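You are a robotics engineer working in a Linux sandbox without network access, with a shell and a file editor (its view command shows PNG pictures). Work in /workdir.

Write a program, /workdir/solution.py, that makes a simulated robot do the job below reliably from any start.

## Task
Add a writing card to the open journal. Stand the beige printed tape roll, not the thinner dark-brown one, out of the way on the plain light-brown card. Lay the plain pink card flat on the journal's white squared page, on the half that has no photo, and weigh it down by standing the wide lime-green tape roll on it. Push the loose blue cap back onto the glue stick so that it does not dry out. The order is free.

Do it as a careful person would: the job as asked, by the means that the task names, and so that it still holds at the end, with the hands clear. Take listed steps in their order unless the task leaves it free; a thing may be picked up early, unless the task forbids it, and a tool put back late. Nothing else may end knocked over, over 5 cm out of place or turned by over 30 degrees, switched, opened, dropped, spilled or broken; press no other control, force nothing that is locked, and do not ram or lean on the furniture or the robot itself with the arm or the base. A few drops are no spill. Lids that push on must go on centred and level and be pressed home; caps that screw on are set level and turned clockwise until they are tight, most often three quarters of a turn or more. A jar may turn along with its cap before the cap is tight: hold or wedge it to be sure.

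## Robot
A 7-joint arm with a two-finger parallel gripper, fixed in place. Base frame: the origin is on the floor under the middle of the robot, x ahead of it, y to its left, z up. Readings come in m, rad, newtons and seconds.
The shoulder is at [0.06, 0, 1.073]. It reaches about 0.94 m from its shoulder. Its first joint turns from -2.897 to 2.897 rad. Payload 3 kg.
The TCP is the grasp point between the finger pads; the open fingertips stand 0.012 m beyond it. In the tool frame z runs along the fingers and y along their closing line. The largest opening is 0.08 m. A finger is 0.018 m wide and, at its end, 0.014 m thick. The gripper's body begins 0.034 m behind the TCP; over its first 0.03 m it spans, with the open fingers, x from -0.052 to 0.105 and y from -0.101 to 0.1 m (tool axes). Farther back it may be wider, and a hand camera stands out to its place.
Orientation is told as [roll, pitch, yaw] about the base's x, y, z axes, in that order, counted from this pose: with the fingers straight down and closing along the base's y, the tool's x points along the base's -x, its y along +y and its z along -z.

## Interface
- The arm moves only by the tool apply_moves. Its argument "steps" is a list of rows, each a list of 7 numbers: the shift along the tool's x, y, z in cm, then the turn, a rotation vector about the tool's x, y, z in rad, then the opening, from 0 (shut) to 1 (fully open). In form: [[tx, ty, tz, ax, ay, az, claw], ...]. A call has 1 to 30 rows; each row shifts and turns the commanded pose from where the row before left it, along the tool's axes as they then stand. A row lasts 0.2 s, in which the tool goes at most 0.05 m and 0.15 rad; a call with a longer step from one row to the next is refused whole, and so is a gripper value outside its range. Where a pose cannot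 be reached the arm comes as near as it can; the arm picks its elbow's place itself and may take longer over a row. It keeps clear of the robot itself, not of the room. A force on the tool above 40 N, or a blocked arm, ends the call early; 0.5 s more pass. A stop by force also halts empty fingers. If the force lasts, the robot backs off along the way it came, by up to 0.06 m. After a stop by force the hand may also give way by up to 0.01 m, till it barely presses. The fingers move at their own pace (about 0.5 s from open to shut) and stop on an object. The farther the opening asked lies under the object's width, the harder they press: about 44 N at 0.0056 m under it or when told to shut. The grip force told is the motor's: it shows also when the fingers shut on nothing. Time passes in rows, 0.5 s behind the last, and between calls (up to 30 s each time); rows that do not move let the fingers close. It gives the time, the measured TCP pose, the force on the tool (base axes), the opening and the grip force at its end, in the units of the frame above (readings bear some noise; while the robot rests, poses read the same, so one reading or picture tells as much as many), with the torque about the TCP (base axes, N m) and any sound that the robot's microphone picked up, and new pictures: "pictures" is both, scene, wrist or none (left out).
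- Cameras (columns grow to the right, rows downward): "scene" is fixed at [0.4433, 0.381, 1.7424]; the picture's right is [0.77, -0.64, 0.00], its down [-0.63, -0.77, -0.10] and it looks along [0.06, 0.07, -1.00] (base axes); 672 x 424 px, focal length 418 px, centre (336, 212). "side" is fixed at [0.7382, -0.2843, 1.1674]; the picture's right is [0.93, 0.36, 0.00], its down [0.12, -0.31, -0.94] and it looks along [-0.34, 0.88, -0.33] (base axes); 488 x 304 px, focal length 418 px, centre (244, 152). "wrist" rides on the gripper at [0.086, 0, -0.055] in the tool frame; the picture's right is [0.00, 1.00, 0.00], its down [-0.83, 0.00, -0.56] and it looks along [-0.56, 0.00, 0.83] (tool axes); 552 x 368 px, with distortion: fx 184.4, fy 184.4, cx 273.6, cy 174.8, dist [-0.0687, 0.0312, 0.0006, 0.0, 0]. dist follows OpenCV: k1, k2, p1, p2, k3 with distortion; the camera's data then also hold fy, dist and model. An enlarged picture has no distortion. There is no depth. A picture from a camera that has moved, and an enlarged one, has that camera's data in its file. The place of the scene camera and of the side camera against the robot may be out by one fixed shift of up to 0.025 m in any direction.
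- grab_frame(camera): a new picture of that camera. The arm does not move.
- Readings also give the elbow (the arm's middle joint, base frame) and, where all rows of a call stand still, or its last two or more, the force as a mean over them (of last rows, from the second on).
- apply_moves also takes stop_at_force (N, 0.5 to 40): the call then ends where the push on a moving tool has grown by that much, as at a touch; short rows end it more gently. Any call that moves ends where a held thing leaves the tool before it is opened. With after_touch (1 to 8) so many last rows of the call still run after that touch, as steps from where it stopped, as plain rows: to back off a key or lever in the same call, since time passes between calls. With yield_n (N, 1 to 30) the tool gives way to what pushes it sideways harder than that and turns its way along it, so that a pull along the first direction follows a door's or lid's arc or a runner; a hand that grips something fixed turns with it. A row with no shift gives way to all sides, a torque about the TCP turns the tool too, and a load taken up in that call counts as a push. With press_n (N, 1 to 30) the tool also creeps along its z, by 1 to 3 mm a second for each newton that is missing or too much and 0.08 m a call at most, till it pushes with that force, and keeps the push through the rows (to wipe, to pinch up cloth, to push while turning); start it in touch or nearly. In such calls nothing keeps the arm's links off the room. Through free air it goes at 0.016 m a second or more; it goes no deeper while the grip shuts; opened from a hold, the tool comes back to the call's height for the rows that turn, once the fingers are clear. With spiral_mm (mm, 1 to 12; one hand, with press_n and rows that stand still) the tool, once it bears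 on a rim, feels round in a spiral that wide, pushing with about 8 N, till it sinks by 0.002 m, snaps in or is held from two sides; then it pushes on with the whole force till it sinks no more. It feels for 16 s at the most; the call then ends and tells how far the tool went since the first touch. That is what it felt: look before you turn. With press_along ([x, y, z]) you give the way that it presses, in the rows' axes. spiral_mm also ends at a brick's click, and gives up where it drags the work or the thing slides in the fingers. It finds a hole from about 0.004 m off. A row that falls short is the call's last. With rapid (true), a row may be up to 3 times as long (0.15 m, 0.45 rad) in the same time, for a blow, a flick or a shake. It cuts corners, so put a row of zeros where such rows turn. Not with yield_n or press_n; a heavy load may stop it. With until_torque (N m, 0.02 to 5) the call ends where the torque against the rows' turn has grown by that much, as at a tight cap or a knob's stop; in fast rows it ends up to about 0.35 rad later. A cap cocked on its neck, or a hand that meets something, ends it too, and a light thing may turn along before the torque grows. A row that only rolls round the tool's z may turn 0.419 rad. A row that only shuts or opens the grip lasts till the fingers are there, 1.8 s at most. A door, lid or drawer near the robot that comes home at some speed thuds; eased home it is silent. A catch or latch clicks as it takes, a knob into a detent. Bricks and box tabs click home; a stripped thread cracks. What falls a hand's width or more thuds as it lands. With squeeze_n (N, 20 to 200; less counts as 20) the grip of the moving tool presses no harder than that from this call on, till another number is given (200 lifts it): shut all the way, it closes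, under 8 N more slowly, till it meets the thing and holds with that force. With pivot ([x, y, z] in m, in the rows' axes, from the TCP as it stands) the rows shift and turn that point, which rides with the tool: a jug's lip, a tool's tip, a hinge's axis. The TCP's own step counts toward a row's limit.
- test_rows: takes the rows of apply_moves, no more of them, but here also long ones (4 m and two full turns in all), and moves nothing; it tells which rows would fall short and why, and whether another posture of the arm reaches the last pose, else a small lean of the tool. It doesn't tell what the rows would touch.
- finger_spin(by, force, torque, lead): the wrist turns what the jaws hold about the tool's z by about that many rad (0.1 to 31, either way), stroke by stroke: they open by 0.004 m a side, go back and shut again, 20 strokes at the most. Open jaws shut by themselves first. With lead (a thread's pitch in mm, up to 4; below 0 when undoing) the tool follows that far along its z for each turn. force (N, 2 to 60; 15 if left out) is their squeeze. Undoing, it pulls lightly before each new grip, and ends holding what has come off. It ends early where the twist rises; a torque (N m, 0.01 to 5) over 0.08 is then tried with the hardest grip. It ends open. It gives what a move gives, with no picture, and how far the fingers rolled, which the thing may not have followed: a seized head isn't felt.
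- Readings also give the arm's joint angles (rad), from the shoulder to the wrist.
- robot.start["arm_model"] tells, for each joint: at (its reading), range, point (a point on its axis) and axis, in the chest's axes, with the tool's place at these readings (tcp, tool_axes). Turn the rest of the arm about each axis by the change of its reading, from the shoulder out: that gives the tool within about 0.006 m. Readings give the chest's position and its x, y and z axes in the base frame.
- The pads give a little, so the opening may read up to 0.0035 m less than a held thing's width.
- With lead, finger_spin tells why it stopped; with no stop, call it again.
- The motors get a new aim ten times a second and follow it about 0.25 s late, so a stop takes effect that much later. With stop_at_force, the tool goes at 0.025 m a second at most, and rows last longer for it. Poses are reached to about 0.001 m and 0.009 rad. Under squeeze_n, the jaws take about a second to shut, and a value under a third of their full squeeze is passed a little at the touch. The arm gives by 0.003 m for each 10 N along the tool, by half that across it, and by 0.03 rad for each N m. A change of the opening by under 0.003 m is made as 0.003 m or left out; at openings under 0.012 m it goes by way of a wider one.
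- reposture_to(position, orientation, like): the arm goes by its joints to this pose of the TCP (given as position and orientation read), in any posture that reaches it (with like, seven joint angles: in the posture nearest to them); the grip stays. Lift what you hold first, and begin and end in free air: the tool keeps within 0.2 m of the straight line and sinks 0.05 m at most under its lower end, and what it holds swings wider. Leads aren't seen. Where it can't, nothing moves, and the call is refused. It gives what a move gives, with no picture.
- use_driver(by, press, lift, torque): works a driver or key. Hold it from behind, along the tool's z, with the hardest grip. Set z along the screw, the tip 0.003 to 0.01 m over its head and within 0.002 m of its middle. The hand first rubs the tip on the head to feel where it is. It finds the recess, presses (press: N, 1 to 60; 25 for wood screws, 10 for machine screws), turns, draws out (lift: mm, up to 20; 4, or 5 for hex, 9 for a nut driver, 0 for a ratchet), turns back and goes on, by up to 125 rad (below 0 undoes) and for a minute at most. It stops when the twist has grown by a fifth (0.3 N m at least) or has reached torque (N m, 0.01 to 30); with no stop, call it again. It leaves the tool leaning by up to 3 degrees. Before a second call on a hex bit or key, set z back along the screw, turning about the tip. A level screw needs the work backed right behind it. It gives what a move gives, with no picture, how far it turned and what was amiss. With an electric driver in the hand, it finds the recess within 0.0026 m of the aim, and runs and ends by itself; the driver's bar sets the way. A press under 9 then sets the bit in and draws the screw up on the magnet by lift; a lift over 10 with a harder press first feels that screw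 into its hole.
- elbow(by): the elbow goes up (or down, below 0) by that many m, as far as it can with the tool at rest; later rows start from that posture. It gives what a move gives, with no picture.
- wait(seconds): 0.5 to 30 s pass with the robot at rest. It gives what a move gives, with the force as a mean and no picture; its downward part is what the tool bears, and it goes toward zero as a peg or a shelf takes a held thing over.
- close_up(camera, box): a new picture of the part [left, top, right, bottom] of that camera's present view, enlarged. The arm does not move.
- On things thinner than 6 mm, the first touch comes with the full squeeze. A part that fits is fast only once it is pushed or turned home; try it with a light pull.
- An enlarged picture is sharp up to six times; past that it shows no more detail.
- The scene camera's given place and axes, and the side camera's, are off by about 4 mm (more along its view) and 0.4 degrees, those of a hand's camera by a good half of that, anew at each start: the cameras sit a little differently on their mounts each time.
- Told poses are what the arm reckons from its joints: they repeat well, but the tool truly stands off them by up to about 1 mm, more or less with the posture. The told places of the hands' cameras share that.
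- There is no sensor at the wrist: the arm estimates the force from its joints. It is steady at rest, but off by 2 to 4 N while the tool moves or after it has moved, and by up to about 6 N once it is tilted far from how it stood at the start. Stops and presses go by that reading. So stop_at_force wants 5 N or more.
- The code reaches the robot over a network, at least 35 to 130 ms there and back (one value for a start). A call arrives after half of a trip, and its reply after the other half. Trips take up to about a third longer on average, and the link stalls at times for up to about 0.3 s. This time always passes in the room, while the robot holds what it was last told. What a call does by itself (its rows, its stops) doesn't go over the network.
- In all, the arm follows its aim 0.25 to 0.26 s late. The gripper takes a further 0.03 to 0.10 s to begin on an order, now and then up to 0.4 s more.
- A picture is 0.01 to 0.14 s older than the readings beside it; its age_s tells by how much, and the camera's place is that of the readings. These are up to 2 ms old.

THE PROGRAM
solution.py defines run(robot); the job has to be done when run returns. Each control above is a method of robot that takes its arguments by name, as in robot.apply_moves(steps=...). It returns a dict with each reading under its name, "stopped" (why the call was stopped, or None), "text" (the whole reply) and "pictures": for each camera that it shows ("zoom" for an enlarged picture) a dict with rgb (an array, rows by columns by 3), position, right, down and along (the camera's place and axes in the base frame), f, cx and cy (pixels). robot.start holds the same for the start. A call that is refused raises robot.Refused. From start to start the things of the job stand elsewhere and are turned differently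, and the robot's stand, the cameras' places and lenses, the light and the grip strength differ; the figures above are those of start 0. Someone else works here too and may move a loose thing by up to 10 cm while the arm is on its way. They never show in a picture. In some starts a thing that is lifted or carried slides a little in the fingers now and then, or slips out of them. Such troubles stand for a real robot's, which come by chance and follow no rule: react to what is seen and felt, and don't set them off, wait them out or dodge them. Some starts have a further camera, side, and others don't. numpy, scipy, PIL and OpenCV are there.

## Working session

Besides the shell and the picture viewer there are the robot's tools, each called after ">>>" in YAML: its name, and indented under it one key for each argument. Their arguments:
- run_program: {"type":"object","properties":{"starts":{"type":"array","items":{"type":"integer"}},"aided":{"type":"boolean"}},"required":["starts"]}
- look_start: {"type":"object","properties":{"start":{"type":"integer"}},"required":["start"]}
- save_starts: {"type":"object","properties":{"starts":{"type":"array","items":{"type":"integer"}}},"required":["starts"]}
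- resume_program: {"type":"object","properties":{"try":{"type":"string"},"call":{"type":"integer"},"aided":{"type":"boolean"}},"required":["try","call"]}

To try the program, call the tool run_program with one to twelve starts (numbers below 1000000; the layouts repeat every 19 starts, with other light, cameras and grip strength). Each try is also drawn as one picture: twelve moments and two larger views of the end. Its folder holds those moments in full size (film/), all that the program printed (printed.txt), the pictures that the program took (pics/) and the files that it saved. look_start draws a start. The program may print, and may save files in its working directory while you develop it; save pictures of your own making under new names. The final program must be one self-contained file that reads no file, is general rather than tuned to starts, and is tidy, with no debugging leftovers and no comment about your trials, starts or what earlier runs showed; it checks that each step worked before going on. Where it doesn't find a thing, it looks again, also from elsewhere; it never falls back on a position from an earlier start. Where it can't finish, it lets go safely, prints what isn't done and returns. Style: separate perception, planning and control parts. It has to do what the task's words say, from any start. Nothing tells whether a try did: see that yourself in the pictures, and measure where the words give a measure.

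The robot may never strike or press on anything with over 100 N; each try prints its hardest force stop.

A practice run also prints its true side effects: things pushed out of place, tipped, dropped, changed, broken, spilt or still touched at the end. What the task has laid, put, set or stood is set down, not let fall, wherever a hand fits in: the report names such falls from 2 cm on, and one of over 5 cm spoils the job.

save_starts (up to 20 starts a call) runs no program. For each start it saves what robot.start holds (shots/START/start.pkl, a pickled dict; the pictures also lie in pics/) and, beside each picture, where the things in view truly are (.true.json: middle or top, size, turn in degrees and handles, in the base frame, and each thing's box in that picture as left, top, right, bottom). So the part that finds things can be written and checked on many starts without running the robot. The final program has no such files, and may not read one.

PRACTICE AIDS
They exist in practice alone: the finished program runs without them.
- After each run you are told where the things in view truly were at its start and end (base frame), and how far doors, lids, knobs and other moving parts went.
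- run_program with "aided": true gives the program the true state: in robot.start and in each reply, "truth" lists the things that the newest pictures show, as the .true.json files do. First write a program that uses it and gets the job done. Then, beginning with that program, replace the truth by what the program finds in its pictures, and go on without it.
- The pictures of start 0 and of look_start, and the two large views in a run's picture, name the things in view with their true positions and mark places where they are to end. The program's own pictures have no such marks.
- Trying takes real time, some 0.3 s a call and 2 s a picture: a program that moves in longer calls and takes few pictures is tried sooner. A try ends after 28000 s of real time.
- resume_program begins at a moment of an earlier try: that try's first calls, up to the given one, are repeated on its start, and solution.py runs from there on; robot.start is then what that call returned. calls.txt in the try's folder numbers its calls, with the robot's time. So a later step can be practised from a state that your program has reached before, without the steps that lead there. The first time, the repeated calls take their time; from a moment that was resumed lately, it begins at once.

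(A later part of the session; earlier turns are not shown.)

>>> run_program:
  starts: [1058,1059,1060,1061,1062,1063,1064,1065,1066,1067,1068,1069]

```text
start 1058: the program ran to its end; ended at 285 s after 213 calls; force stops 0; side effects: none; picture: runs/075_start1058/film.png
truly, at the start (base frame, m): vintage label tape roll middle [0.689, -0.349, 0.767], turned 79.0 degrees; kraft journalling card middle [0.44, -0.197, 0.75], turned 116.0 degrees; pink journalling card middle [0.314, -0.337, 0.75], turned 58.0 degrees; squared page lower half top [0.699, -0.371, 0.754], turned -88.0 degrees; wide lime tape roll middle [0.731, -0.109, 0.766], turned 67.0 degrees; glue stick middle [0.404, -0.423, 0.79], turned 107.0 degrees; glue cap middle [0.49, -0.56, 0.764], turned -90.0 degrees
truly, at the end (base frame, m): vintage label tape roll middle [0.441, -0.197, 0.763], turned 80.0 degrees; kraft journalling card middle [0.44, -0.197, 0.75], turned 116.0 degrees; pink journalling card middle [0.7, -0.37, 0.755], turned 90.0 degrees; squared page lower half top [0.699, -0.371, 0.754], turned -88.0 degrees; wide lime tape roll middle [0.699, -0.369, 0.771], turned 46.0 degrees; glue stick middle [0.404, -0.422, 0.79], turned 107.0 degrees; glue cap middle [0.404, -0.422, 0.829], turned -89.0 degrees; bead page marker middle [0.642, -0.421, 0.755], turned to 0.4 degrees (shut -100.0, open 100.0); bead page marker middle [0.643, -0.438, 0.755], turned to 0.4 degrees (shut -100.0, open 100.0); pen cap middle [0.549, -0.06, 0.756], turned -88.0 degrees; small kraft tape roll middle [0.66, -0.623, 0.756], turned -168.0 degrees; squared page middle [0.755, -0.371, 0.754], turned to 180.0 degrees (shut 0.0, open 180.0); journal front cover middle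 [0.755, -0.37, 0.752], turned to 180.0 degrees (shut 0.0, open 180.0); checked page middle [0.758, -0.468, 0.757], turned to -0.0 degrees (shut 0.0, open 180.0); tea-stained page middle [0.758, -0.47, 0.756], turned to -0.0 degrees (shut 0.0, open 180.0); blue page middle [0.758, -0.472, 0.755], turned to -0.0 degrees (shut 0.0, open 180.0)
truly, parts that move: bead page marker turns from -100 (shut) to 100 (open) degrees: 0.4 at the start, 0.4 to 0.4 on the way, 0.4 at the end; bead page marker turns from -100 (shut) to 100 (open) degrees: 0.4 at the start, 0.4 to 0.4 on the way, 0.4 at the end; squared page turns from 0 (shut) to 180 (open) degrees: 180 at the start, 180 to 180 on the way, 180 at the end; journal front cover turns from 0 (shut) to 180 (open) degrees: 180 at the start, 180 to 180 on the way, 180 at the end; checked page turns from 0 (shut) to 180 (open) degrees: -0 at the start, -0 to -0 on the way, -0 at the end; tea-stained page turns from 0 (shut) to 180 (open) degrees: -0 at the start, -0 to -0 on the way, -0 at the end; blue page turns from 0 (shut) to 180 (open) degrees: -0 at the start, -0 to -0 on the way, -0 at the end; wallet flap turns from 179 (shut) to 0 (open) degrees: -0 at the start, -0 to -0 on the way, -0 at the end
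All done.

start 1059: the program ran to its end; ended at 282 s after 214 calls; force stops 0; side effects: none; picture: runs/075_start1059/film.png
truly, at the start (base frame, m): vintage label tape roll middle [0.65, -0.347, 0.767], turned 35.0 degrees; kraft journalling card middle [0.45, -0.229, 0.75], turned -52.0 degrees; pink journalling card middle [0.307, -0.284, 0.75], turned 82.0 degrees; squared page lower half top [0.649, -0.371, 0.754], turned -88.0 degrees; wide lime tape roll middle [0.681, -0.109, 0.766], turned 67.0 degrees; glue stick middle [0.244, -0.561, 0.79], turned 52.0 degrees; glue cap middle [0.44, -0.56, 0.764], turned -90.0 degrees
truly, at the end (base frame, m): vintage label tape roll middle [0.45, -0.228, 0.763], turned 35.0 degrees; kraft journalling card middle [0.45, -0.229, 0.75], turned -52.0 degrees; pink journalling card middle [0.649, -0.37, 0.755], turned 91.0 degrees; squared page lower half top [0.649, -0.371, 0.754], turned -88.0 degrees; wide lime tape roll middle [0.649, -0.37, 0.771], turned 45.0 degrees; glue stick middle [0.244, -0.561, 0.79], turned 52.0 degrees; glue cap middle [0.244, -0.561, 0.829], turned -106.0 degrees; bead page marker middle [0.593, -0.438, 0.755], turned to 0.4 degrees (shut -100.0, open 100.0); bead page marker middle [0.592, -0.421, 0.755], turned to 0.4 degrees (shut -100.0, open 100.0); double-sided tape roll middle [0.538, -0.738, 0.754], turned 177.0 degrees; small kraft tape roll middle [0.61, -0.623, 0.756], turned -168.0 degrees
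truly, parts that move: bead page marker turns from -100 (shut) to 100 (open) degrees: 0.4 at the start, 0.4 to 0.4 on the way, 0.4 at the end; bead page marker turns from -100 (shut) to 100 (open) degrees: 0.4 at the start, 0.4 to 0.4 on the way, 0.4 at the end; squared page turns from 0 (shut) to 180 (open) degrees: 180 at the start, 180 to 180 on the way, 180 at the end; journal front cover turns from 0 (shut) to 180 (open) degrees: 180 at the start, 180 to 180 on the way, 180 at the end; checked page turns from 0 (shut) to 180 (open) degrees: -0 at the start, -0 to -0 on the way, -0 at the end; tea-stained page turns from 0 (shut) to 180 (open) degrees: -0 at the start, -0 to -0 on the way, -0 at the end; blue page turns from 0 (shut) to 180 (open) degrees: -0 at the start, -0 to -0 on the way, -0 at the end; wallet flap turns from 179 (shut) to 0 (open) degrees: -0 at the start, -0 to -0 on the way, -0 at the end
All done.

start 1060: the program ran to its end; ended at 326 s after 224 calls; force stops 0; side effects: none; picture: runs/075_start1060/film.png
truly, at the start (base frame, m): vintage label tape roll middle [0.347, 0.706, 0.767], turned 72.0 degrees; kraft journalling card middle [0.216, 0.392, 0.75], turned 165.0 degrees; pink journalling card middle [0.338, 0.32, 0.75], turned 124.0 degrees; squared page lower half top [0.371, 0.699, 0.754], turned 2.0 degrees; wide lime tape roll middle [0.109, 0.731, 0.766], turned 157.0 degrees; glue stick middle [0.508, 0.406, 0.79], turned -173.0 degrees; pen cap middle [0.06, 0.549, 0.756], turned 2.0 degrees; black journal pen middle [0.006, 0.547, 0.755], turned 2.0 degrees
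truly, at the end (base frame, m): vintage label tape roll middle [0.217, 0.393, 0.763], turned 72.0 degrees; kraft journalling card middle [0.216, 0.392, 0.75], turned 165.0 degrees; pink journalling card middle [0.369, 0.7, 0.755], turned -180.0 degrees; squared page lower half top [0.371, 0.699, 0.754], turned 2.0 degrees; wide lime tape roll middle [0.37, 0.698, 0.771], turned 137.0 degrees; glue stick middle [0.509, 0.406, 0.79], turned -173.0 degrees; glue cap middle [0.509, 0.406, 0.829], turned -174.0 degrees; bead page marker middle [0.437, 0.643, 0.755], turned to 0.4 degrees (shut -100.0, open 100.0); bead page marker middle [0.421, 0.642, 0.755], turned to 0.4 degrees (shut -100.0, open 100.0); small kraft tape roll middle [0.623, 0.66, 0.756], turned -78.0 degrees; double-sided tape roll middle [0.738, 0.588, 0.754], turned -93.0 degrees; playground photo middle [0.708, 0.661, 0.751], its own corners [[0.68, 0.599, 0.751], [0.756, 0.613, 0.751], [0.735, 0.723, 0.751], [0.66, 0.709, 0.751]], 100% lying open; black tape roll middle [0.617, 0.719, 0.756], turned -125.0 degrees; botanical book page middle [0.728, 0.658, 0.75], its own corners [[0.69, 0.57, 0.75], [0.808, 0.605, 0.75], [0.766, 0.747, 0.75], [0.648, 0.712, 0.75]], 100% lying open; checked page middle [0.468, 0.758, 0.757], turned to -0.0 degrees (shut 0.0, open 180.0); tea-stained page middle [0.47, 0.758, 0.756], turned to -0.0 degrees (shut 0.0, open 180.0)
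truly, parts that move: bead page marker turns from -100 (shut) to 100 (open) degrees: 0.4 at the start, 0.4 to 0.4 on the way, 0.4 at the end; bead page marker turns from -100 (shut) to 100 (open) degrees: 0.4 at the start, 0.4 to 0.4 on the way, 0.4 at the end; squared page turns from 0 (shut) to 180 (open) degrees: 180 at the start, 180 to 180.1 on the way, 180 at the end; journal front cover turns from 0 (shut) to 180 (open) degrees: 180 at the start, 180 to 180 on the way, 180 at the end; checked page turns from 0 (shut) to 180 (open) degrees: -0 at the start, -0 to -0 on the way, -0 at the end; tea-stained page turns from 0 (shut) to 180 (open) degrees: -0 at the start, -0 to -0 on the way, -0 at the end; blue page turns from 0 (shut) to 180 (open) degrees: -0 at the start, -0 to -0 on the way, -0 at the end; wallet flap turns from 179 (shut) to 0 (open) degrees: -0 at the start, -0 to -0 on the way, -0 at the end
All done.

start 1061: the program ran to its end; ended at 293 s after 210 calls; force stops 0; side effects: none; picture: runs/075_start1061/film.png
truly, at the start (base frame, m): vintage label tape roll middle [0.427, 0.702, 0.767], turned -28.0 degrees; kraft journalling card middle [0.247, 0.372, 0.75], turned 46.0 degrees; pink journalling card middle [0.36, 0.333, 0.75], turned -172.0 degrees; squared page lower half top [0.421, 0.699, 0.754], turned 2.0 degrees; wide lime tape roll middle [0.159, 0.731, 0.766], turned 157.0 degrees; glue stick middle [0.708, 0.338, 0.79], turned -61.0 degrees; pen cap middle [0.11, 0.549, 0.756], turned 2.0 degrees; black journal pen middle [0.056, 0.547, 0.755], turned 2.0 degrees; meadow sticker photo middle [0.027, 0.616, 0.751], turned 0.0 degrees; beach sticker photo middle [-0.057, 0.616, 0.751], turned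 0.0 degrees; floral washi strip middle [0.03, 0.692, 0.751], turned 1.0 degrees; sticker liner board middle [-0.015, 0.68, 0.751], turned 0.0 degrees; star washi strip middle [0.03, 0.728, 0.751], turned -1.0 degrees; vintage washi strip middle [-0.06, 0.692, 0.751], turned 2.0 degrees; navy washi strip middle [-0.06, 0.728, 0.751], turned 0.0 degrees; word sticker middle [0.04, 0.774, 0.751], turned 0.0 degrees
truly, at the end (base frame, m): vintage label tape roll middle [0.247, 0.372, 0.763], turned -27.0 degrees; kraft journalling card middle [0.247, 0.372, 0.75], turned 46.0 degrees; pink journalling card middle [0.419, 0.7, 0.755], turned -180.0 degrees; squared page lower half top [0.421, 0.699, 0.754], turned 2.0 degrees; wide lime tape roll middle [0.42, 0.701, 0.771], turned 138.0 degrees; glue stick middle [0.708, 0.338, 0.79], turned -61.0 degrees; glue cap middle [0.708, 0.338, 0.829], turned -15.0 degrees; double-sided tape roll middle [0.788, 0.588, 0.754], turned -93.0 degrees; small kraft tape roll middle [0.673, 0.66, 0.756], turned -78.0 degrees; playground photo middle [0.758, 0.661, 0.751], its own corners [[0.73, 0.599, 0.751], [0.806, 0.613, 0.751], [0.785, 0.723, 0.751], [0.71, 0.709, 0.751]], 100% lying open; botanical book page middle [0.778, 0.658, 0.75], its own corners [[0.74, 0.57, 0.75], [0.858, 0.605, 0.75], [0.816, 0.747, 0.75], [0.698, 0.712, 0.75]], 100% lying open; bead page marker middle [0.487, 0.643, 0.755], turned to 0.4 degrees (shut -100.0, open 100.0); bead page marker middle [0.471, 0.642, 0.755], turned to 0.4 degrees (shut -100.0, open 100.0); black tape roll middle [0.667, 0.719, 0.756], turned -125.0 degrees; navy tape roll middle [0.744, 0.715, 0.757], turned 16.0 degrees; poem page middle [0.856, 0.685, 0.751], its own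 corners [[0.745, 0.633, 0.751], [0.885, 0.566, 0.75], [0.965, 0.737, 0.763], [0.828, 0.805, 0.75]], 100% lying open
truly, parts that move: bead page marker turns from -100 (shut) to 100 (open) degrees: 0.4 at the start, 0.4 to 0.4 on the way, 0.4 at the end; bead page marker turns from -100 (shut) to 100 (open) degrees: 0.4 at the start, 0.4 to 0.4 on the way, 0.4 at the end; squared page turns from 0 (shut) to 180 (open) degrees: 180 at the start, 180 to 180 on the way, 180 at the end; journal front cover turns from 0 (shut) to 180 (open) degrees: 180 at the start, 180 to 180 on the way, 180 at the end; checked page turns from 0 (shut) to 180 (open) degrees: -0 at the start, -0 to -0 on the way, -0 at the end; tea-stained page turns from 0 (shut) to 180 (open) degrees: -0 at the start, -0 to -0 on the way, -0 at the end; blue page turns from 0 (shut) to 180 (open) degrees: -0 at the start, -0 to -0 on the way, -0 at the end; wallet flap turns from 179 (shut) to 0 (open) degrees: -0 at the start, -0 to -0 on the way, -0 at the end
All done.

start 1062: the program ran to its end; ended at 325 s after 239 calls; force stops 0; side effects: none; picture: runs/075_start1062/film.png
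truly, at the start (base frame, m): vintage label tape roll middle [0.64, -0.478, 0.767], turned -143.0 degrees; kraft journalling card middle [0.35, -0.303, 0.75], turned 45.0 degrees; pink journalling card middle [0.262, -0.461, 0.75], turned -179.0 degrees; squared page lower half top [0.649, -0.471, 0.754], turned -88.0 degrees; wide lime tape roll middle [0.681, -0.209, 0.766], turned 67.0 degrees; glue stick middle [0.254, -0.764, 0.79], turned -97.0 degrees
truly, at the end (base frame, m): vintage label tape roll middle [0.35, -0.303, 0.763], turned -150.0 degrees; kraft journalling card middle [0.35, -0.303, 0.75], turned 45.0 degrees; pink journalling card middle [0.65, -0.468, 0.755], turned -90.0 degrees; squared page lower half top [0.649, -0.471, 0.754], turned -88.0 degrees; wide lime tape roll middle [0.649, -0.469, 0.771], turned 42.0 degrees; glue stick middle [0.255, -0.764, 0.79], turned -97.0 degrees; glue cap middle [0.255, -0.764, 0.829], turned -102.0 degrees; double-sided tape roll middle [0.538, -0.838, 0.754], turned 177.0 degrees; small kraft tape roll middle [0.61, -0.723, 0.756], turned -168.0 degrees; playground photo middle [0.611, -0.808, 0.751], its own corners [[0.549, -0.78, 0.751], [0.563, -0.856, 0.751], [0.673, -0.835, 0.751], [0.659, -0.76, 0.751]], 100% lying open; botanical book page middle [0.608, -0.828, 0.75], its own corners [[0.52, -0.79, 0.75], [0.555, -0.908, 0.75], [0.697, -0.866, 0.75], [0.662, -0.748, 0.75]], 100% lying open; bead page marker middle [0.593, -0.537, 0.755], turned to 0.4 degrees (shut -100.0, open 100.0); bead page marker middle [0.592, -0.521, 0.755], turned to 0.4 degrees (shut -100.0, open 100.0)
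truly, parts that move: bead page marker turns from -100 (shut) to 100 (open) degrees: 0.4 at the start, 0.4 to 0.4 on the way, 0.4 at the end; bead page marker turns from -100 (shut) to 100 (open) degrees: 0.4 at the start, 0.4 to 0.4 on the way, 0.4 at the end; squared page turns from 0 (shut) to 180 (open) degrees: 180 at the start, 180 to 180 on the way, 180 at the end; journal front cover turns from 0 (shut) to 180 (open) degrees: 180 at the start, 180 to 180 on the way, 180 at the end; checked page turns from 0 (shut) to 180 (open) degrees: -0 at the start, -0 to -0 on the way, -0 at the end; tea-stained page turns from 0 (shut) to 180 (open) degrees: -0 at the start, -0 to -0 on the way, -0 at the end; blue page turns from 0 (shut) to 180 (open) degrees: -0 at the start, -0 to -0 on the way, -0 at the end; wallet flap turns from 179 (shut) to 0 (open) degrees: -0 at the start, -0 to -0 on the way, -0 at the end
Setback: the lime roll has moved
All done.

start 1063: the program ran to its end; ended at 338 s after 252 calls; force stops 0; side effects: none; picture: runs/075_start1063/film.png
truly, at the start (base frame, m): vintage label tape roll middle [0.398, 0.695, 0.767], turned -103.0 degrees; kraft journalling card middle [0.282, 0.497, 0.75], turned -90.0 degrees; pink journalling card middle [0.407, 0.449, 0.75], turned 159.0 degrees; squared page lower half top [0.421, 0.699, 0.754], turned 2.0 degrees; wide lime tape roll middle [0.159, 0.731, 0.766], turned 157.0 degrees; glue stick middle [0.758, 0.347, 0.79], turned 161.0 degrees; pen cap middle [0.11, 0.549, 0.756], turned 2.0 degrees; black journal pen middle [0.056, 0.547, 0.755], turned 2.0 degrees; meadow sticker photo middle [0.027, 0.616, 0.751], turned 0.0 degrees; bead page marker middle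 [0.471, 0.642, 0.755], turned to 0.4 degrees (shut -100.0, open 100.0)
truly, at the end (base frame, m): vintage label tape roll middle [0.281, 0.498, 0.763], turned -101.0 degrees; kraft journalling card middle [0.282, 0.497, 0.75], turned -90.0 degrees; pink journalling card middle [0.419, 0.7, 0.755], turned -180.0 degrees; squared page lower half top [0.421, 0.699, 0.754], turned 2.0 degrees; wide lime tape roll middle [0.418, 0.701, 0.771], turned 119.0 degrees; glue stick middle [0.758, 0.347, 0.79], turned 161.0 degrees; glue cap middle [0.758, 0.347, 0.829], turned -16.0 degrees; double-sided tape roll middle [0.788, 0.588, 0.754], turned -93.0 degrees; small kraft tape roll middle [0.673, 0.66, 0.756], turned -78.0 degrees; playground photo middle [0.758, 0.661, 0.751], its own corners [[0.73, 0.599, 0.751], [0.806, 0.613, 0.751], [0.785, 0.723, 0.751], [0.71, 0.709, 0.751]], 100% lying open; botanical book page middle [0.778, 0.658, 0.75], its own corners [[0.74, 0.57, 0.75], [0.858, 0.605, 0.75], [0.816, 0.747, 0.75], [0.698, 0.712, 0.75]], 100% lying open; poem page middle [0.856, 0.685, 0.751], its own corners [[0.745, 0.633, 0.751], [0.885, 0.566, 0.75], [0.965, 0.737, 0.763], [0.828, 0.805, 0.75]], 100% lying open; navy tape roll middle [0.744, 0.715, 0.757], turned 16.0 degrees; bead page marker middle [0.487, 0.643, 0.755], turned to 0.4 degrees (shut -100.0, open 100.0); black tape roll middle [0.667, 0.719, 0.756], turned -125.0 degrees; bead page marker middle [0.471, 0.642, 0.755], turned to 0.4 degrees (shut -100.0, open 100.0)
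truly, parts that move: bead page marker turns from -100 (shut) to 100 (open) degrees: 0.4 at the start, 0.4 to 0.4 on the way, 0.4 at the end; squared page turns from 0 (shut) to 180 (open) degrees: 180 at the start, 180 to 180 on the way, 180 at the end; journal front cover turns from 0 (shut) to 180 (open) degrees: 180 at the start, 180 to 180 on the way, 180 at the end; checked page turns from 0 (shut) to 180 (open) degrees: -0 at the start, -0 to -0 on the way, -0 at the end; tea-stained page turns from 0 (shut) to 180 (open) degrees: -0 at the start, -0 to -0 on the way, -0 at the end; blue page turns from 0 (shut) to 180 (open) degrees: -0 at the start, -0 to -0 on the way, -0 at the end; bead page marker turns from -100 (shut) to 100 (open) degrees: 0.4 at the start, 0.4 to 0.4 on the way, 0.4 at the end; bead page marker turns from -100 (shut) to 100 (open) degrees: 0.4 at the start, 0.4 to 0.4 on the way, 0.4 at the end
Setback: the lime roll has moved
All done.

start 1064: the program ran to its end; ended at 302 s after 223 calls; force stops 0; side effects: none; picture: runs/075_start1064/film.png
truly, at the start (base frame, m): vintage label tape roll middle [0.449, 0.684, 0.767], turned -25.0 degrees; kraft journalling card middle [0.346, 0.486, 0.75], turned 51.0 degrees; pink journalling card middle [0.413, 0.318, 0.75], turned -154.0 degrees; squared page lower half top [0.471, 0.699, 0.754], turned 2.0 degrees; wide lime tape roll middle [0.209, 0.731, 0.766], turned 157.0 degrees; glue stick middle [0.759, 0.343, 0.79], turned 45.0 degrees
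truly, at the end (base frame, m): vintage label tape roll middle [0.348, 0.488, 0.763], turned -26.0 degrees; kraft journalling card middle [0.346, 0.486, 0.75], turned 51.0 degrees; pink journalling card middle [0.47, 0.7, 0.755], turned -180.0 degrees; squared page lower half top [0.471, 0.699, 0.754], turned 2.0 degrees; wide lime tape roll middle [0.47, 0.698, 0.771], turned 138.0 degrees; glue stick middle [0.76, 0.344, 0.79], turned 44.0 degrees; glue cap middle [0.76, 0.344, 0.829], turned -13.0 degrees; double-sided tape roll middle [0.838, 0.588, 0.754], turned -93.0 degrees; small kraft tape roll middle [0.723, 0.66, 0.756], turned -78.0 degrees; playground photo middle [0.808, 0.661, 0.751], its own corners [[0.78, 0.599, 0.751], [0.856, 0.613, 0.751], [0.835, 0.723, 0.751], [0.76, 0.709, 0.751]], 100% lying open; botanical book page middle [0.828, 0.658, 0.75], its own corners [[0.79, 0.57, 0.75], [0.908, 0.605, 0.75], [0.866, 0.747, 0.75], [0.748, 0.712, 0.75]], 100% lying open; bead page marker middle [0.537, 0.643, 0.755], turned to 0.4 degrees (shut -100.0, open 100.0); bead page marker middle [0.521, 0.642, 0.755], turned to 0.4 degrees (shut -100.0, open 100.0); black tape roll middle [0.717, 0.719, 0.756], turned -125.0 degrees; navy tape roll middle [0.794, 0.715, 0.757], turned 16.0 degrees; poem page middle [0.906, 0.685, 0.751], its own corners [[0.795, 0.633, 0.751], [0.935, 0.566, 0.75], [1.015, 0.737, 0.763], [0.878, 0.805, 0.75]], 100% lying open
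truly, parts that move: bead page marker turns from -100 (shut) to 100 (open) degrees: 0.4 at the start, 0.4 to 0.4 on the way, 0.4 at the end; bead page marker turns from -100 (shut) to 100 (open) degrees: 0.4 at the start, 0.4 to 0.4 on the way, 0.4 at the end; squared page turns from 0 (shut) to 180 (open) degrees: 180 at the start, 180 to 180 on the way, 180 at the end; journal front cover turns from 0 (shut) to 180 (open) degrees: 180 at the start, 180 to 180 on the way, 180 at the end; checked page turns from 0 (shut) to 180 (open) degrees: -0 at the start, -0 to -0 on the way, -0 at the end; tea-stained page turns from 0 (shut) to 180 (open) degrees: -0 at the start, -0 to -0 on the way, -0 at the end; blue page turns from 0 (shut) to 180 (open) degrees: -0 at the start, -0 to -0 on the way, -0 at the end; wallet flap turns from 179 (shut) to 0 (open) degrees: -0 at the start, -0 to -0 on the way, -0 at the end
Setback: the robot refused reposture_to: it found no way there; nothing moved
All done.

start 1065: the program ran to its end; ended at 323 s after 220 calls; force stops 0; side effects: none; picture: runs/075_start1065/film.png
truly, at the start (base frame, m): vintage label tape roll middle [0.451, 0.713, 0.767], turned -31.0 degrees; kraft journalling card middle [0.327, 0.509, 0.75], turned -103.0 degrees; pink journalling card middle [0.363, 0.333, 0.75], turned -77.0 degrees; squared page lower half top [0.471, 0.699, 0.754], turned 2.0 degrees; wide lime tape roll middle [0.209, 0.731, 0.766], turned 157.0 degrees; glue stick middle [0.757, 0.387, 0.79], turned 154.0 degrees
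truly, at the end (base frame, m): vintage label tape roll middle [0.326, 0.51, 0.763], turned -30.0 degrees; kraft journalling card middle [0.327, 0.509, 0.75], turned -103.0 degrees; pink journalling card middle [0.47, 0.7, 0.755], turned 0.0 degrees; squared page lower half top [0.471, 0.699, 0.754], turned 2.0 degrees; wide lime tape roll middle [0.47, 0.698, 0.771], turned 138.0 degrees; glue stick middle [0.756, 0.387, 0.79], turned 154.0 degrees; glue cap middle [0.756, 0.387, 0.829], turned 4.0 degrees; double-sided tape roll middle [0.838, 0.588, 0.754], turned -93.0 degrees; small kraft tape roll middle [0.723, 0.66, 0.756], turned -78.0 degrees; playground photo middle [0.808, 0.661, 0.751], its own corners [[0.78, 0.599, 0.751], [0.856, 0.613, 0.751], [0.835, 0.723, 0.751], [0.76, 0.709, 0.751]], 100% lying open; botanical book page middle [0.828, 0.658, 0.75], its own corners [[0.79, 0.57, 0.75], [0.908, 0.605, 0.75], [0.866, 0.747, 0.75], [0.748, 0.712, 0.75]], 100% lying open; bead page marker middle [0.537, 0.643, 0.755], turned to 0.4 degrees (shut -100.0, open 100.0); bead page marker middle [0.521, 0.642, 0.755], turned to 0.4 degrees (shut -100.0, open 100.0); black tape roll middle [0.717, 0.719, 0.756], turned -125.0 degrees; navy tape roll middle [0.794, 0.715, 0.757], turned 16.0 degrees; poem page middle [0.906, 0.685, 0.751], its own corners [[0.795, 0.633, 0.751], [0.935, 0.566, 0.75], [1.015, 0.737, 0.763], [0.878, 0.805, 0.75]], 100% lying open
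truly, parts that move: bead page marker turns from -100 (shut) to 100 (open) degrees: 0.4 at the start, 0.4 to 0.4 on the way, 0.4 at the end; bead page marker turns from -100 (shut) to 100 (open) degrees: 0.4 at the start, 0.4 to 0.4 on the way, 0.4 at the end; squared page turns from 0 (shut) to 180 (open) degrees: 180 at the start, 180 to 180.1 on the way, 180 at the end; journal front cover turns from 0 (shut) to 180 (open) degrees: 180 at the start, 180 to 180 on the way, 180 at the end; checked page turns from 0 (shut) to 180 (open) degrees: -0 at the start, -0 to -0 on the way, -0 at the end; tea-stained page turns from 0 (shut) to 180 (open) degrees: -0 at the start, -0 to -0 on the way, -0 at the end; blue page turns from 0 (shut) to 180 (open) degrees: -0 at the start, -0 to -0 on the way, -0 at the end; wallet flap turns from 179 (shut) to 0 (open) degrees: -0 at the start, -0 to -0 on the way, -0 at the end
All done.

start 1066: the program ran to its end; ended at 292 s after 210 calls; force stops 0; side effects: none; picture: runs/075_start1066/film.png
truly, at the start (base frame, m): vintage label tape roll middle [0.649, -0.458, 0.767], turned 104.0 degrees; kraft journalling card middle [0.313, -0.299, 0.75], turned 146.0 degrees; pink journalling card middle [0.264, -0.472, 0.75], turned 47.0 degrees; squared page lower half top [0.649, -0.471, 0.754], turned -88.0 degrees; wide lime tape roll middle [0.681, -0.209, 0.766], turned 67.0 degrees; glue stick middle [0.209, -0.78, 0.79], turned 90.0 degrees; pen cap middle [0.499, -0.16, 0.756], turned -88.0 degrees; black journal pen middle [0.497, -0.106, 0.755], turned -88.0 degrees; meadow sticker photo middle [0.566, -0.077, 0.751], turned -90.0 degrees; floral washi strip middle [0.642, -0.08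, 0.751], turned -89.0 degrees; beach sticker photo middle [0.566, 0.007, 0.751], turned -90.0 degrees; sticker liner board middle [0.63, -0.035, 0.751], turned -90.0 degrees; star washi strip middle [0.678, -0.08, 0.751], turned -91.0 degrees; vintage washi strip middle [0.642, 0.01, 0.751], turned -88.0 degrees; navy washi strip middle [0.678, 0.01, 0.751], turned -90.0 degrees; word sticker middle [0.724, -0.09, 0.751], turned -90.0 degrees
truly, at the end (base frame, m): vintage label tape roll middle [0.314, -0.299, 0.763], turned 92.0 degrees; kraft journalling card middle [0.313, -0.299, 0.75], turned 146.0 degrees; pink journalling card middle [0.65, -0.47, 0.755], turned 90.0 degrees; squared page lower half top [0.649, -0.471, 0.754], turned -88.0 degrees; wide lime tape roll middle [0.649, -0.469, 0.771], turned 33.0 degrees; glue stick middle [0.208, -0.78, 0.79], turned 90.0 degrees; glue cap middle [0.208, -0.78, 0.829], turned -109.0 degrees; double-sided tape roll middle [0.538, -0.838, 0.754], turned 177.0 degrees; small kraft tape roll middle [0.61, -0.723, 0.756], turned -168.0 degrees; playground photo middle [0.611, -0.808, 0.751], its own corners [[0.549, -0.781, 0.751], [0.563, -0.856, 0.751], [0.673, -0.835, 0.751], [0.659, -0.76, 0.751]], 100% lying open; botanical book page middle [0.608, -0.828, 0.75], its own corners [[0.52, -0.79, 0.75], [0.555, -0.908, 0.75], [0.697, -0.866, 0.75], [0.662, -0.748, 0.75]], 100% lying open
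truly, parts that move: squared page turns from 0 (shut) to 180 (open) degrees: 180 at the start, 180 to 180 on the way, 180 at the end; journal front cover turns from 0 (shut) to 180 (open) degrees: 180 at the start, 180 to 180 on the way, 180 at the end; checked page turns from 0 (shut) to 180 (open) degrees: -0 at the start, -0 to -0 on the way, -0 at the end; tea-stained page turns from 0 (shut) to 180 (open) degrees: -0 at the start, -0 to -0 on the way, -0 at the end; blue page turns from 0 (shut) to 180 (open) degrees: -0 at the start, -0 to -0 on the way, -0 at the end; bead page marker turns from -100 (shut) to 100 (open) degrees: 0.4 at the start, 0.4 to 0.4 on the way, 0.4 at the end; bead page marker turns from -100 (shut) to 100 (open) degrees: 0.4 at the start, 0.4 to 0.4 on the way, 0.4 at the end; bead page marker turns from -100 (shut) to 100 (open) degrees: 0.4 at the start, 0.4 to 0.4 on the way, 0.4 at the end
All done.

start 1067: the program ran to its end; ended at 376 s after 257 calls; force stops 0; side effects: none; picture: runs/075_start1067/film.png
truly, at the start (base frame, m): vintage label tape roll middle [0.631, 0.505, 0.767], turned -54.0 degrees; kraft journalling card middle [0.302, 0.394, 0.75], turned 59.0 degrees; pink journalling card middle [0.405, 0.268, 0.75], turned 140.0 degrees; squared page lower half top [0.651, 0.48, 0.754], turned -43.0 degrees; wide lime tape roll middle [0.488, 0.687, 0.766], turned 112.0 degrees; glue stick middle [0.774, -0.098, 0.79], turned 30.0 degrees; glue cap middle [0.636, 0.198, 0.764], turned -45.0 degrees; bead page marker middle [0.645, 0.404, 0.755], turned to 0.4 degrees (shut -100.0, open 100.0); pen cap middle [0.324, 0.594, 0.756], turned -43.0 degrees
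truly, at the end (base frame, m): vintage label tape roll middle [0.303, 0.394, 0.763], turned -38.0 degrees; kraft journalling card middle [0.302, 0.394, 0.75], turned 59.0 degrees; pink journalling card middle [0.651, 0.48, 0.755], turned 135.0 degrees; squared page lower half top [0.651, 0.48, 0.754], turned -43.0 degrees; wide lime tape roll middle [0.651, 0.48, 0.771], turned 93.0 degrees; glue stick middle [0.774, -0.096, 0.79], turned 30.0 degrees; glue cap middle [0.774, -0.096, 0.829], turned -71.0 degrees; double-sided tape roll middle [0.832, 0.141, 0.754], turned -138.0 degrees; botanical book page middle [0.874, 0.198, 0.75], its own corners [[0.785, 0.162, 0.75], [0.893, 0.104, 0.75], [0.963, 0.234, 0.75], [0.856, 0.293, 0.75]], 100% lying open; playground photo middle [0.862, 0.215, 0.751], its own corners [[0.799, 0.19, 0.751], [0.862, 0.147, 0.751], [0.925, 0.239, 0.751], [0.862, 0.282, 0.751]], 100% lying open; poem page middle [0.949, 0.162, 0.751], its own corners [[0.833, 0.204, 0.751], [0.884, 0.057, 0.75], [1.062, 0.121, 0.763], [1.013, 0.267, 0.75]], 100% lying open; small kraft tape roll middle [0.802, 0.274, 0.756], turned -123.0 degrees; navy tape roll middle [0.89, 0.262, 0.757], turned -29.0 degrees; charcoal tape roll middle [0.936, 0.241, 0.761], turned 18.0 degrees; peach paper sheet middle [0.949, 0.231, 0.75], its own corners [[0.844, 0.195, 0.75], [0.959, 0.121, 0.75], [1.053, 0.267, 0.75], [0.938, 0.341, 0.75]], 100% lying open; scalloped note card middle [0.947, 0.26, 0.751], its own corners [[0.908, 0.262, 0.751], [0.964, 0.226, 0.751], [0.985, 0.259, 0.75], [0.929, 0.294, 0.751]], 100% lying open
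truly, parts that move: bead page marker turns from -100 (shut) to 100 (open) degrees: 0.4 at the start, 0.4 to 0.4 on the way, 0.4 at the end; squared page turns from 0 (shut) to 180 (open) degrees: 180 at the start, 180 to 180 on the way, 180 at the end; journal front cover turns from 0 (shut) to 180 (open) degrees: 180 at the start, 180 to 180 on the way, 180 at the end; checked page turns from 0 (shut) to 180 (open) degrees: -0 at the start, -0 to -0 on the way, -0 at the end; tea-stained page turns from 0 (shut) to 180 (open) degrees: -0 at the start, -0 to -0 on the way, -0 at the end; blue page turns from 0 (shut) to 180 (open) degrees: -0 at the start, -0 to -0 on the way, -0 at the end; bead page marker turns from -100 (shut) to 100 (open) degrees: 0.4 at the start, 0.4 to 0.4 on the way, 0.4 at the end; bead page marker turns from -100 (shut) to 100 (open) degrees: 0.4 at the start, 0.4 to 0.4 on the way, 0.4 at the end
All done.

start 1068: the program ran to its end; ended at 282 s after 205 calls; force stops 0; side effects: none; picture: runs/075_start1068/film.png
truly, at the start (base frame, m): vintage label tape roll middle [0.485, 0.699, 0.767], turned 112.0 degrees; kraft journalling card middle [0.322, 0.464, 0.75], turned 156.0 degrees; pink journalling card middle [0.44, 0.406, 0.75], turned 154.0 degrees; squared page lower half top [0.471, 0.699, 0.754], turned 2.0 degrees; wide lime tape roll middle [0.209, 0.731, 0.766], turned 157.0 degrees; glue stick middle [0.726, 0.291, 0.79], turned -9.0 degrees; pen cap middle [0.16, 0.549, 0.756], turned 2.0 degrees; black journal pen middle [0.106, 0.547, 0.755], turned 2.0 degrees; meadow sticker photo middle [0.077, 0.616, 0.751], turned 0.0 degrees; beach sticker photo middle [-0.007, 0.616,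 0.751], turned 0.0 degrees; floral washi strip middle [0.08, 0.692, 0.751], turned 1.0 degrees; sticker liner board middle [0.035, 0.68, 0.751], turned 0.0 degrees; star washi strip middle [0.08, 0.728, 0.751], turned -1.0 degrees; vintage washi strip middle [-0.01, 0.692, 0.751], turned 2.0 degrees; word sticker middle [0.09, 0.774, 0.751], turned 0.0 degrees; navy washi strip middle [-0.01, 0.728, 0.751], turned 0.0 degrees
truly, at the end (base frame, m): vintage label tape roll middle [0.324, 0.465, 0.763], turned 113.0 degrees; kraft journalling card middle [0.322, 0.464, 0.75], turned 156.0 degrees; pink journalling card middle [0.468, 0.7, 0.755], turned -180.0 degrees; squared page lower half top [0.471, 0.699, 0.754], turned 2.0 degrees; wide lime tape roll middle [0.47, 0.697, 0.771], turned 138.0 degrees; glue stick middle [0.726, 0.291, 0.79], turned -9.0 degrees; glue cap middle [0.726, 0.291, 0.829], turned -15.0 degrees; double-sided tape roll middle [0.838, 0.588, 0.754], turned -93.0 degrees; small kraft tape roll middle [0.723, 0.66, 0.756], turned -78.0 degrees; bead page marker middle [0.537, 0.643, 0.755], turned to 0.4 degrees (shut -100.0, open 100.0); bead page marker middle [0.521, 0.642, 0.755], turned to 0.4 degrees (shut -100.0, open 100.0); playground photo middle [0.808, 0.661, 0.751], its own corners [[0.78, 0.599, 0.751], [0.856, 0.613, 0.751], [0.835, 0.723, 0.751], [0.76, 0.709, 0.751]], 100% lying open; botanical book page middle [0.828, 0.658, 0.75], its own corners [[0.79, 0.57, 0.75], [0.908, 0.605, 0.75], [0.866, 0.747, 0.75], [0.748, 0.712, 0.75]], 100% lying open
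truly, parts that move: bead page marker turns from -100 (shut) to 100 (open) degrees: 0.4 at the start, 0.4 to 0.4 on the way, 0.4 at the end; bead page marker turns from -100 (shut) to 100 (open) degrees: 0.4 at the start, 0.4 to 0.4 on the way, 0.4 at the end; squared page turns from 0 (shut) to 180 (open) degrees: 180 at the start, 180 to 180 on the way, 180 at the end; journal front cover turns from 0 (shut) to 180 (open) degrees: 180 at the start, 180 to 180 on the way, 180 at the end; checked page turns from 0 (shut) to 180 (open) degrees: -0 at the start, -0 to -0 on the way, -0 at the end; tea-stained page turns from 0 (shut) to 180 (open) degrees: -0 at the start, -0 to -0 on the way, -0 at the end; blue page turns from 0 (shut) to 180 (open) degrees: -0 at the start, -0 to -0 on the way, -0 at the end; wallet flap turns from 179 (shut) to 0 (open) degrees: -0 at the start, -0 to -0 on the way, -0 at the end
All done.

start 1069: the program ran to its end; ended at 324 s after 251 calls; force stops 0; side effects: none; picture: runs/075_start1069/film.png
truly, at the start (base frame, m): vintage label tape roll middle [0.412, 0.708, 0.767], turned -35.0 degrees; kraft journalling card middle [0.241, 0.489, 0.75], turned -21.0 degrees; pink journalling card middle [0.383, 0.389, 0.75], turned 48.0 degrees; squared page lower half top [0.421, 0.699, 0.754], turned 2.0 degrees; wide lime tape roll middle [0.159, 0.731, 0.766], turned 157.0 degrees; glue stick middle [0.632, 0.278, 0.79], turned -156.0 degrees; pen cap middle [0.11, 0.549, 0.756], turned 2.0 degrees; black journal pen middle [0.056, 0.547, 0.755], turned 2.0 degrees; bead page marker middle [0.471, 0.642, 0.755], turned to 0.4 degrees (shut -100.0, open 100.0); glue cap middle [0.61, 0.49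, 0.764], turned 0.0 degrees; meadow sticker photo middle [0.027, 0.616, 0.751], turned 0.0 degrees; squared page middle [0.421, 0.755, 0.754], turned to 180.0 degrees (shut 0.0, open 180.0); journal front cover middle [0.42, 0.755, 0.752], turned to 180.0 degrees (shut 0.0, open 180.0)
truly, at the end (base frame, m): vintage label tape roll middle [0.242, 0.486, 0.763], turned -26.0 degrees; kraft journalling card middle [0.241, 0.488, 0.75], turned -21.0 degrees; pink journalling card middle [0.419, 0.7, 0.755], turned 0.0 degrees; squared page lower half top [0.421, 0.699, 0.754], turned 2.0 degrees; wide lime tape roll middle [0.421, 0.701, 0.771], turned 137.0 degrees; glue stick middle [0.633, 0.278, 0.79], turned -156.0 degrees; glue cap middle [0.633, 0.278, 0.829], turned -15.0 degrees; double-sided tape roll middle [0.788, 0.588, 0.754], turned -93.0 degrees; bead page marker middle [0.487, 0.643, 0.755], turned to 0.4 degrees (shut -100.0, open 100.0); bead page marker middle [0.471, 0.642, 0.755], turned to 0.4 degrees (shut -100.0, open 100.0); small kraft tape roll middle [0.673, 0.66, 0.756], turned -78.0 degrees
truly, parts that move: bead page marker turns from -100 (shut) to 100 (open) degrees: 0.4 at the start, 0.4 to 0.4 on the way, 0.4 at the end; squared page turns from 0 (shut) to 180 (open) degrees: 180 at the start, 180 to 180 on the way, 180 at the end; journal front cover turns from 0 (shut) to 180 (open) degrees: 180 at the start, 180 to 180 on the way, 180 at the end; checked page turns from 0 (shut) to 180 (open) degrees: -0 at the start, -0 to -0 on the way, -0 at the end; tea-stained page turns from 0 (shut) to 180 (open) degrees: -0 at the start, -0 to -0 on the way, -0 at the end; blue page turns from 0 (shut) to 180 (open) degrees: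 -0 at the start, -0 to -0 on the way, -0 at the end; bead page marker turns from -100 (shut) to 100 (open) degrees: 0.4 at the start, 0.4 to 0.4 on the way, 0.4 at the end; bead page marker turns from -100 (shut) to 100 (open) degrees: 0.4 at the start, 0.4 to 0.4 on the way, 0.4 at the end
Setback: the beige roll has moved
Setback: it slipped out of the fingers
All done.
```

View /workdir/runs/075_start1069/film.png

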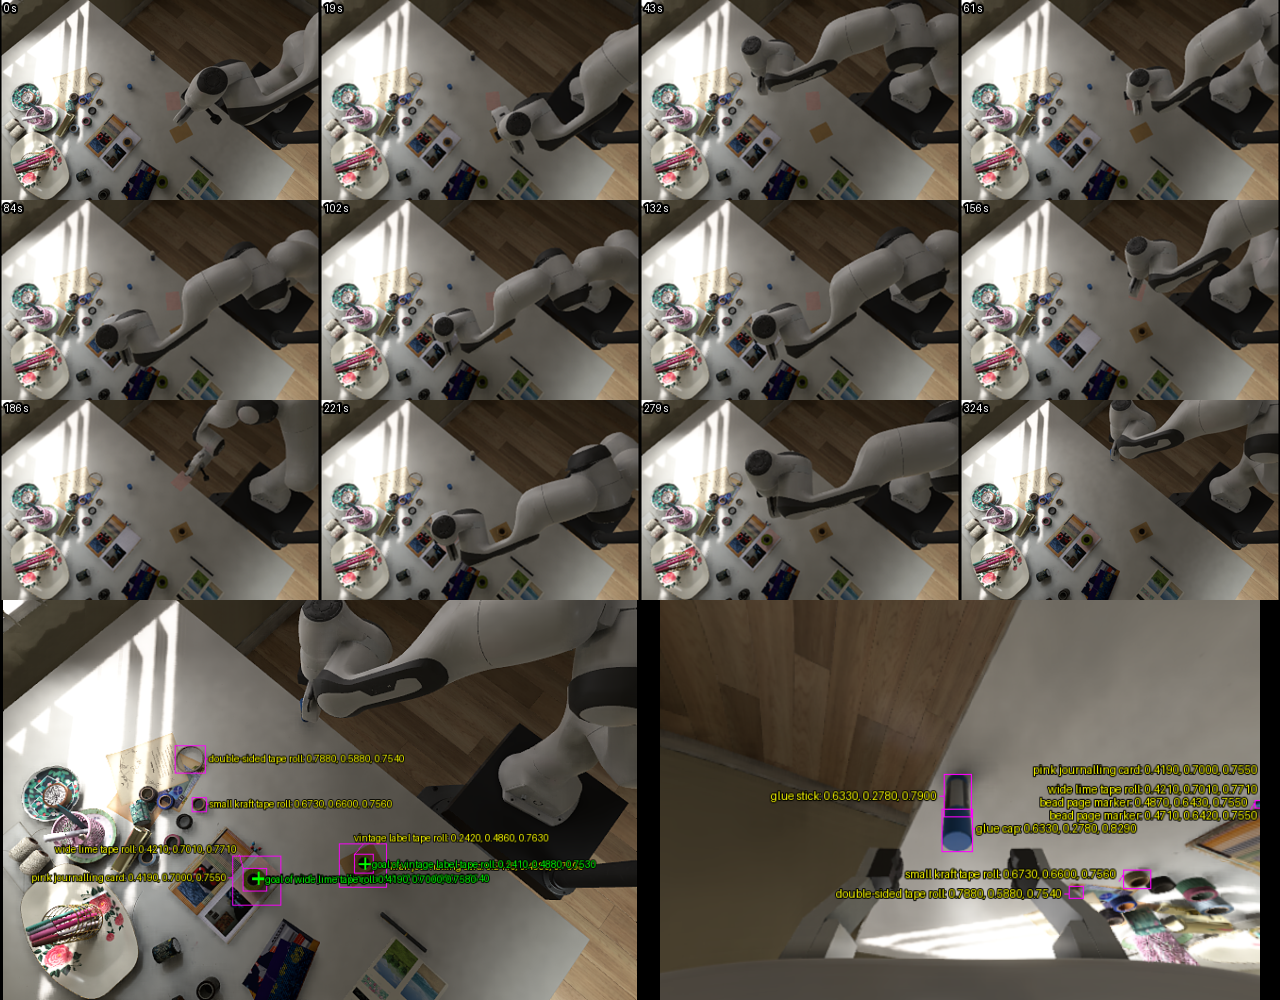

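```bash
cd /workdir; ls runs/075_start1069; cat runs/075_start1069/printed.txt; grep -n -i "left\|slip\|stopp" runs/075_start1069/calls.txt | head
```

```text
calls.txt
film
film.png
pics
printed.txt
solution.py
Setback: the beige roll has moved
Setback: it slipped out of the fingers
All done.
```

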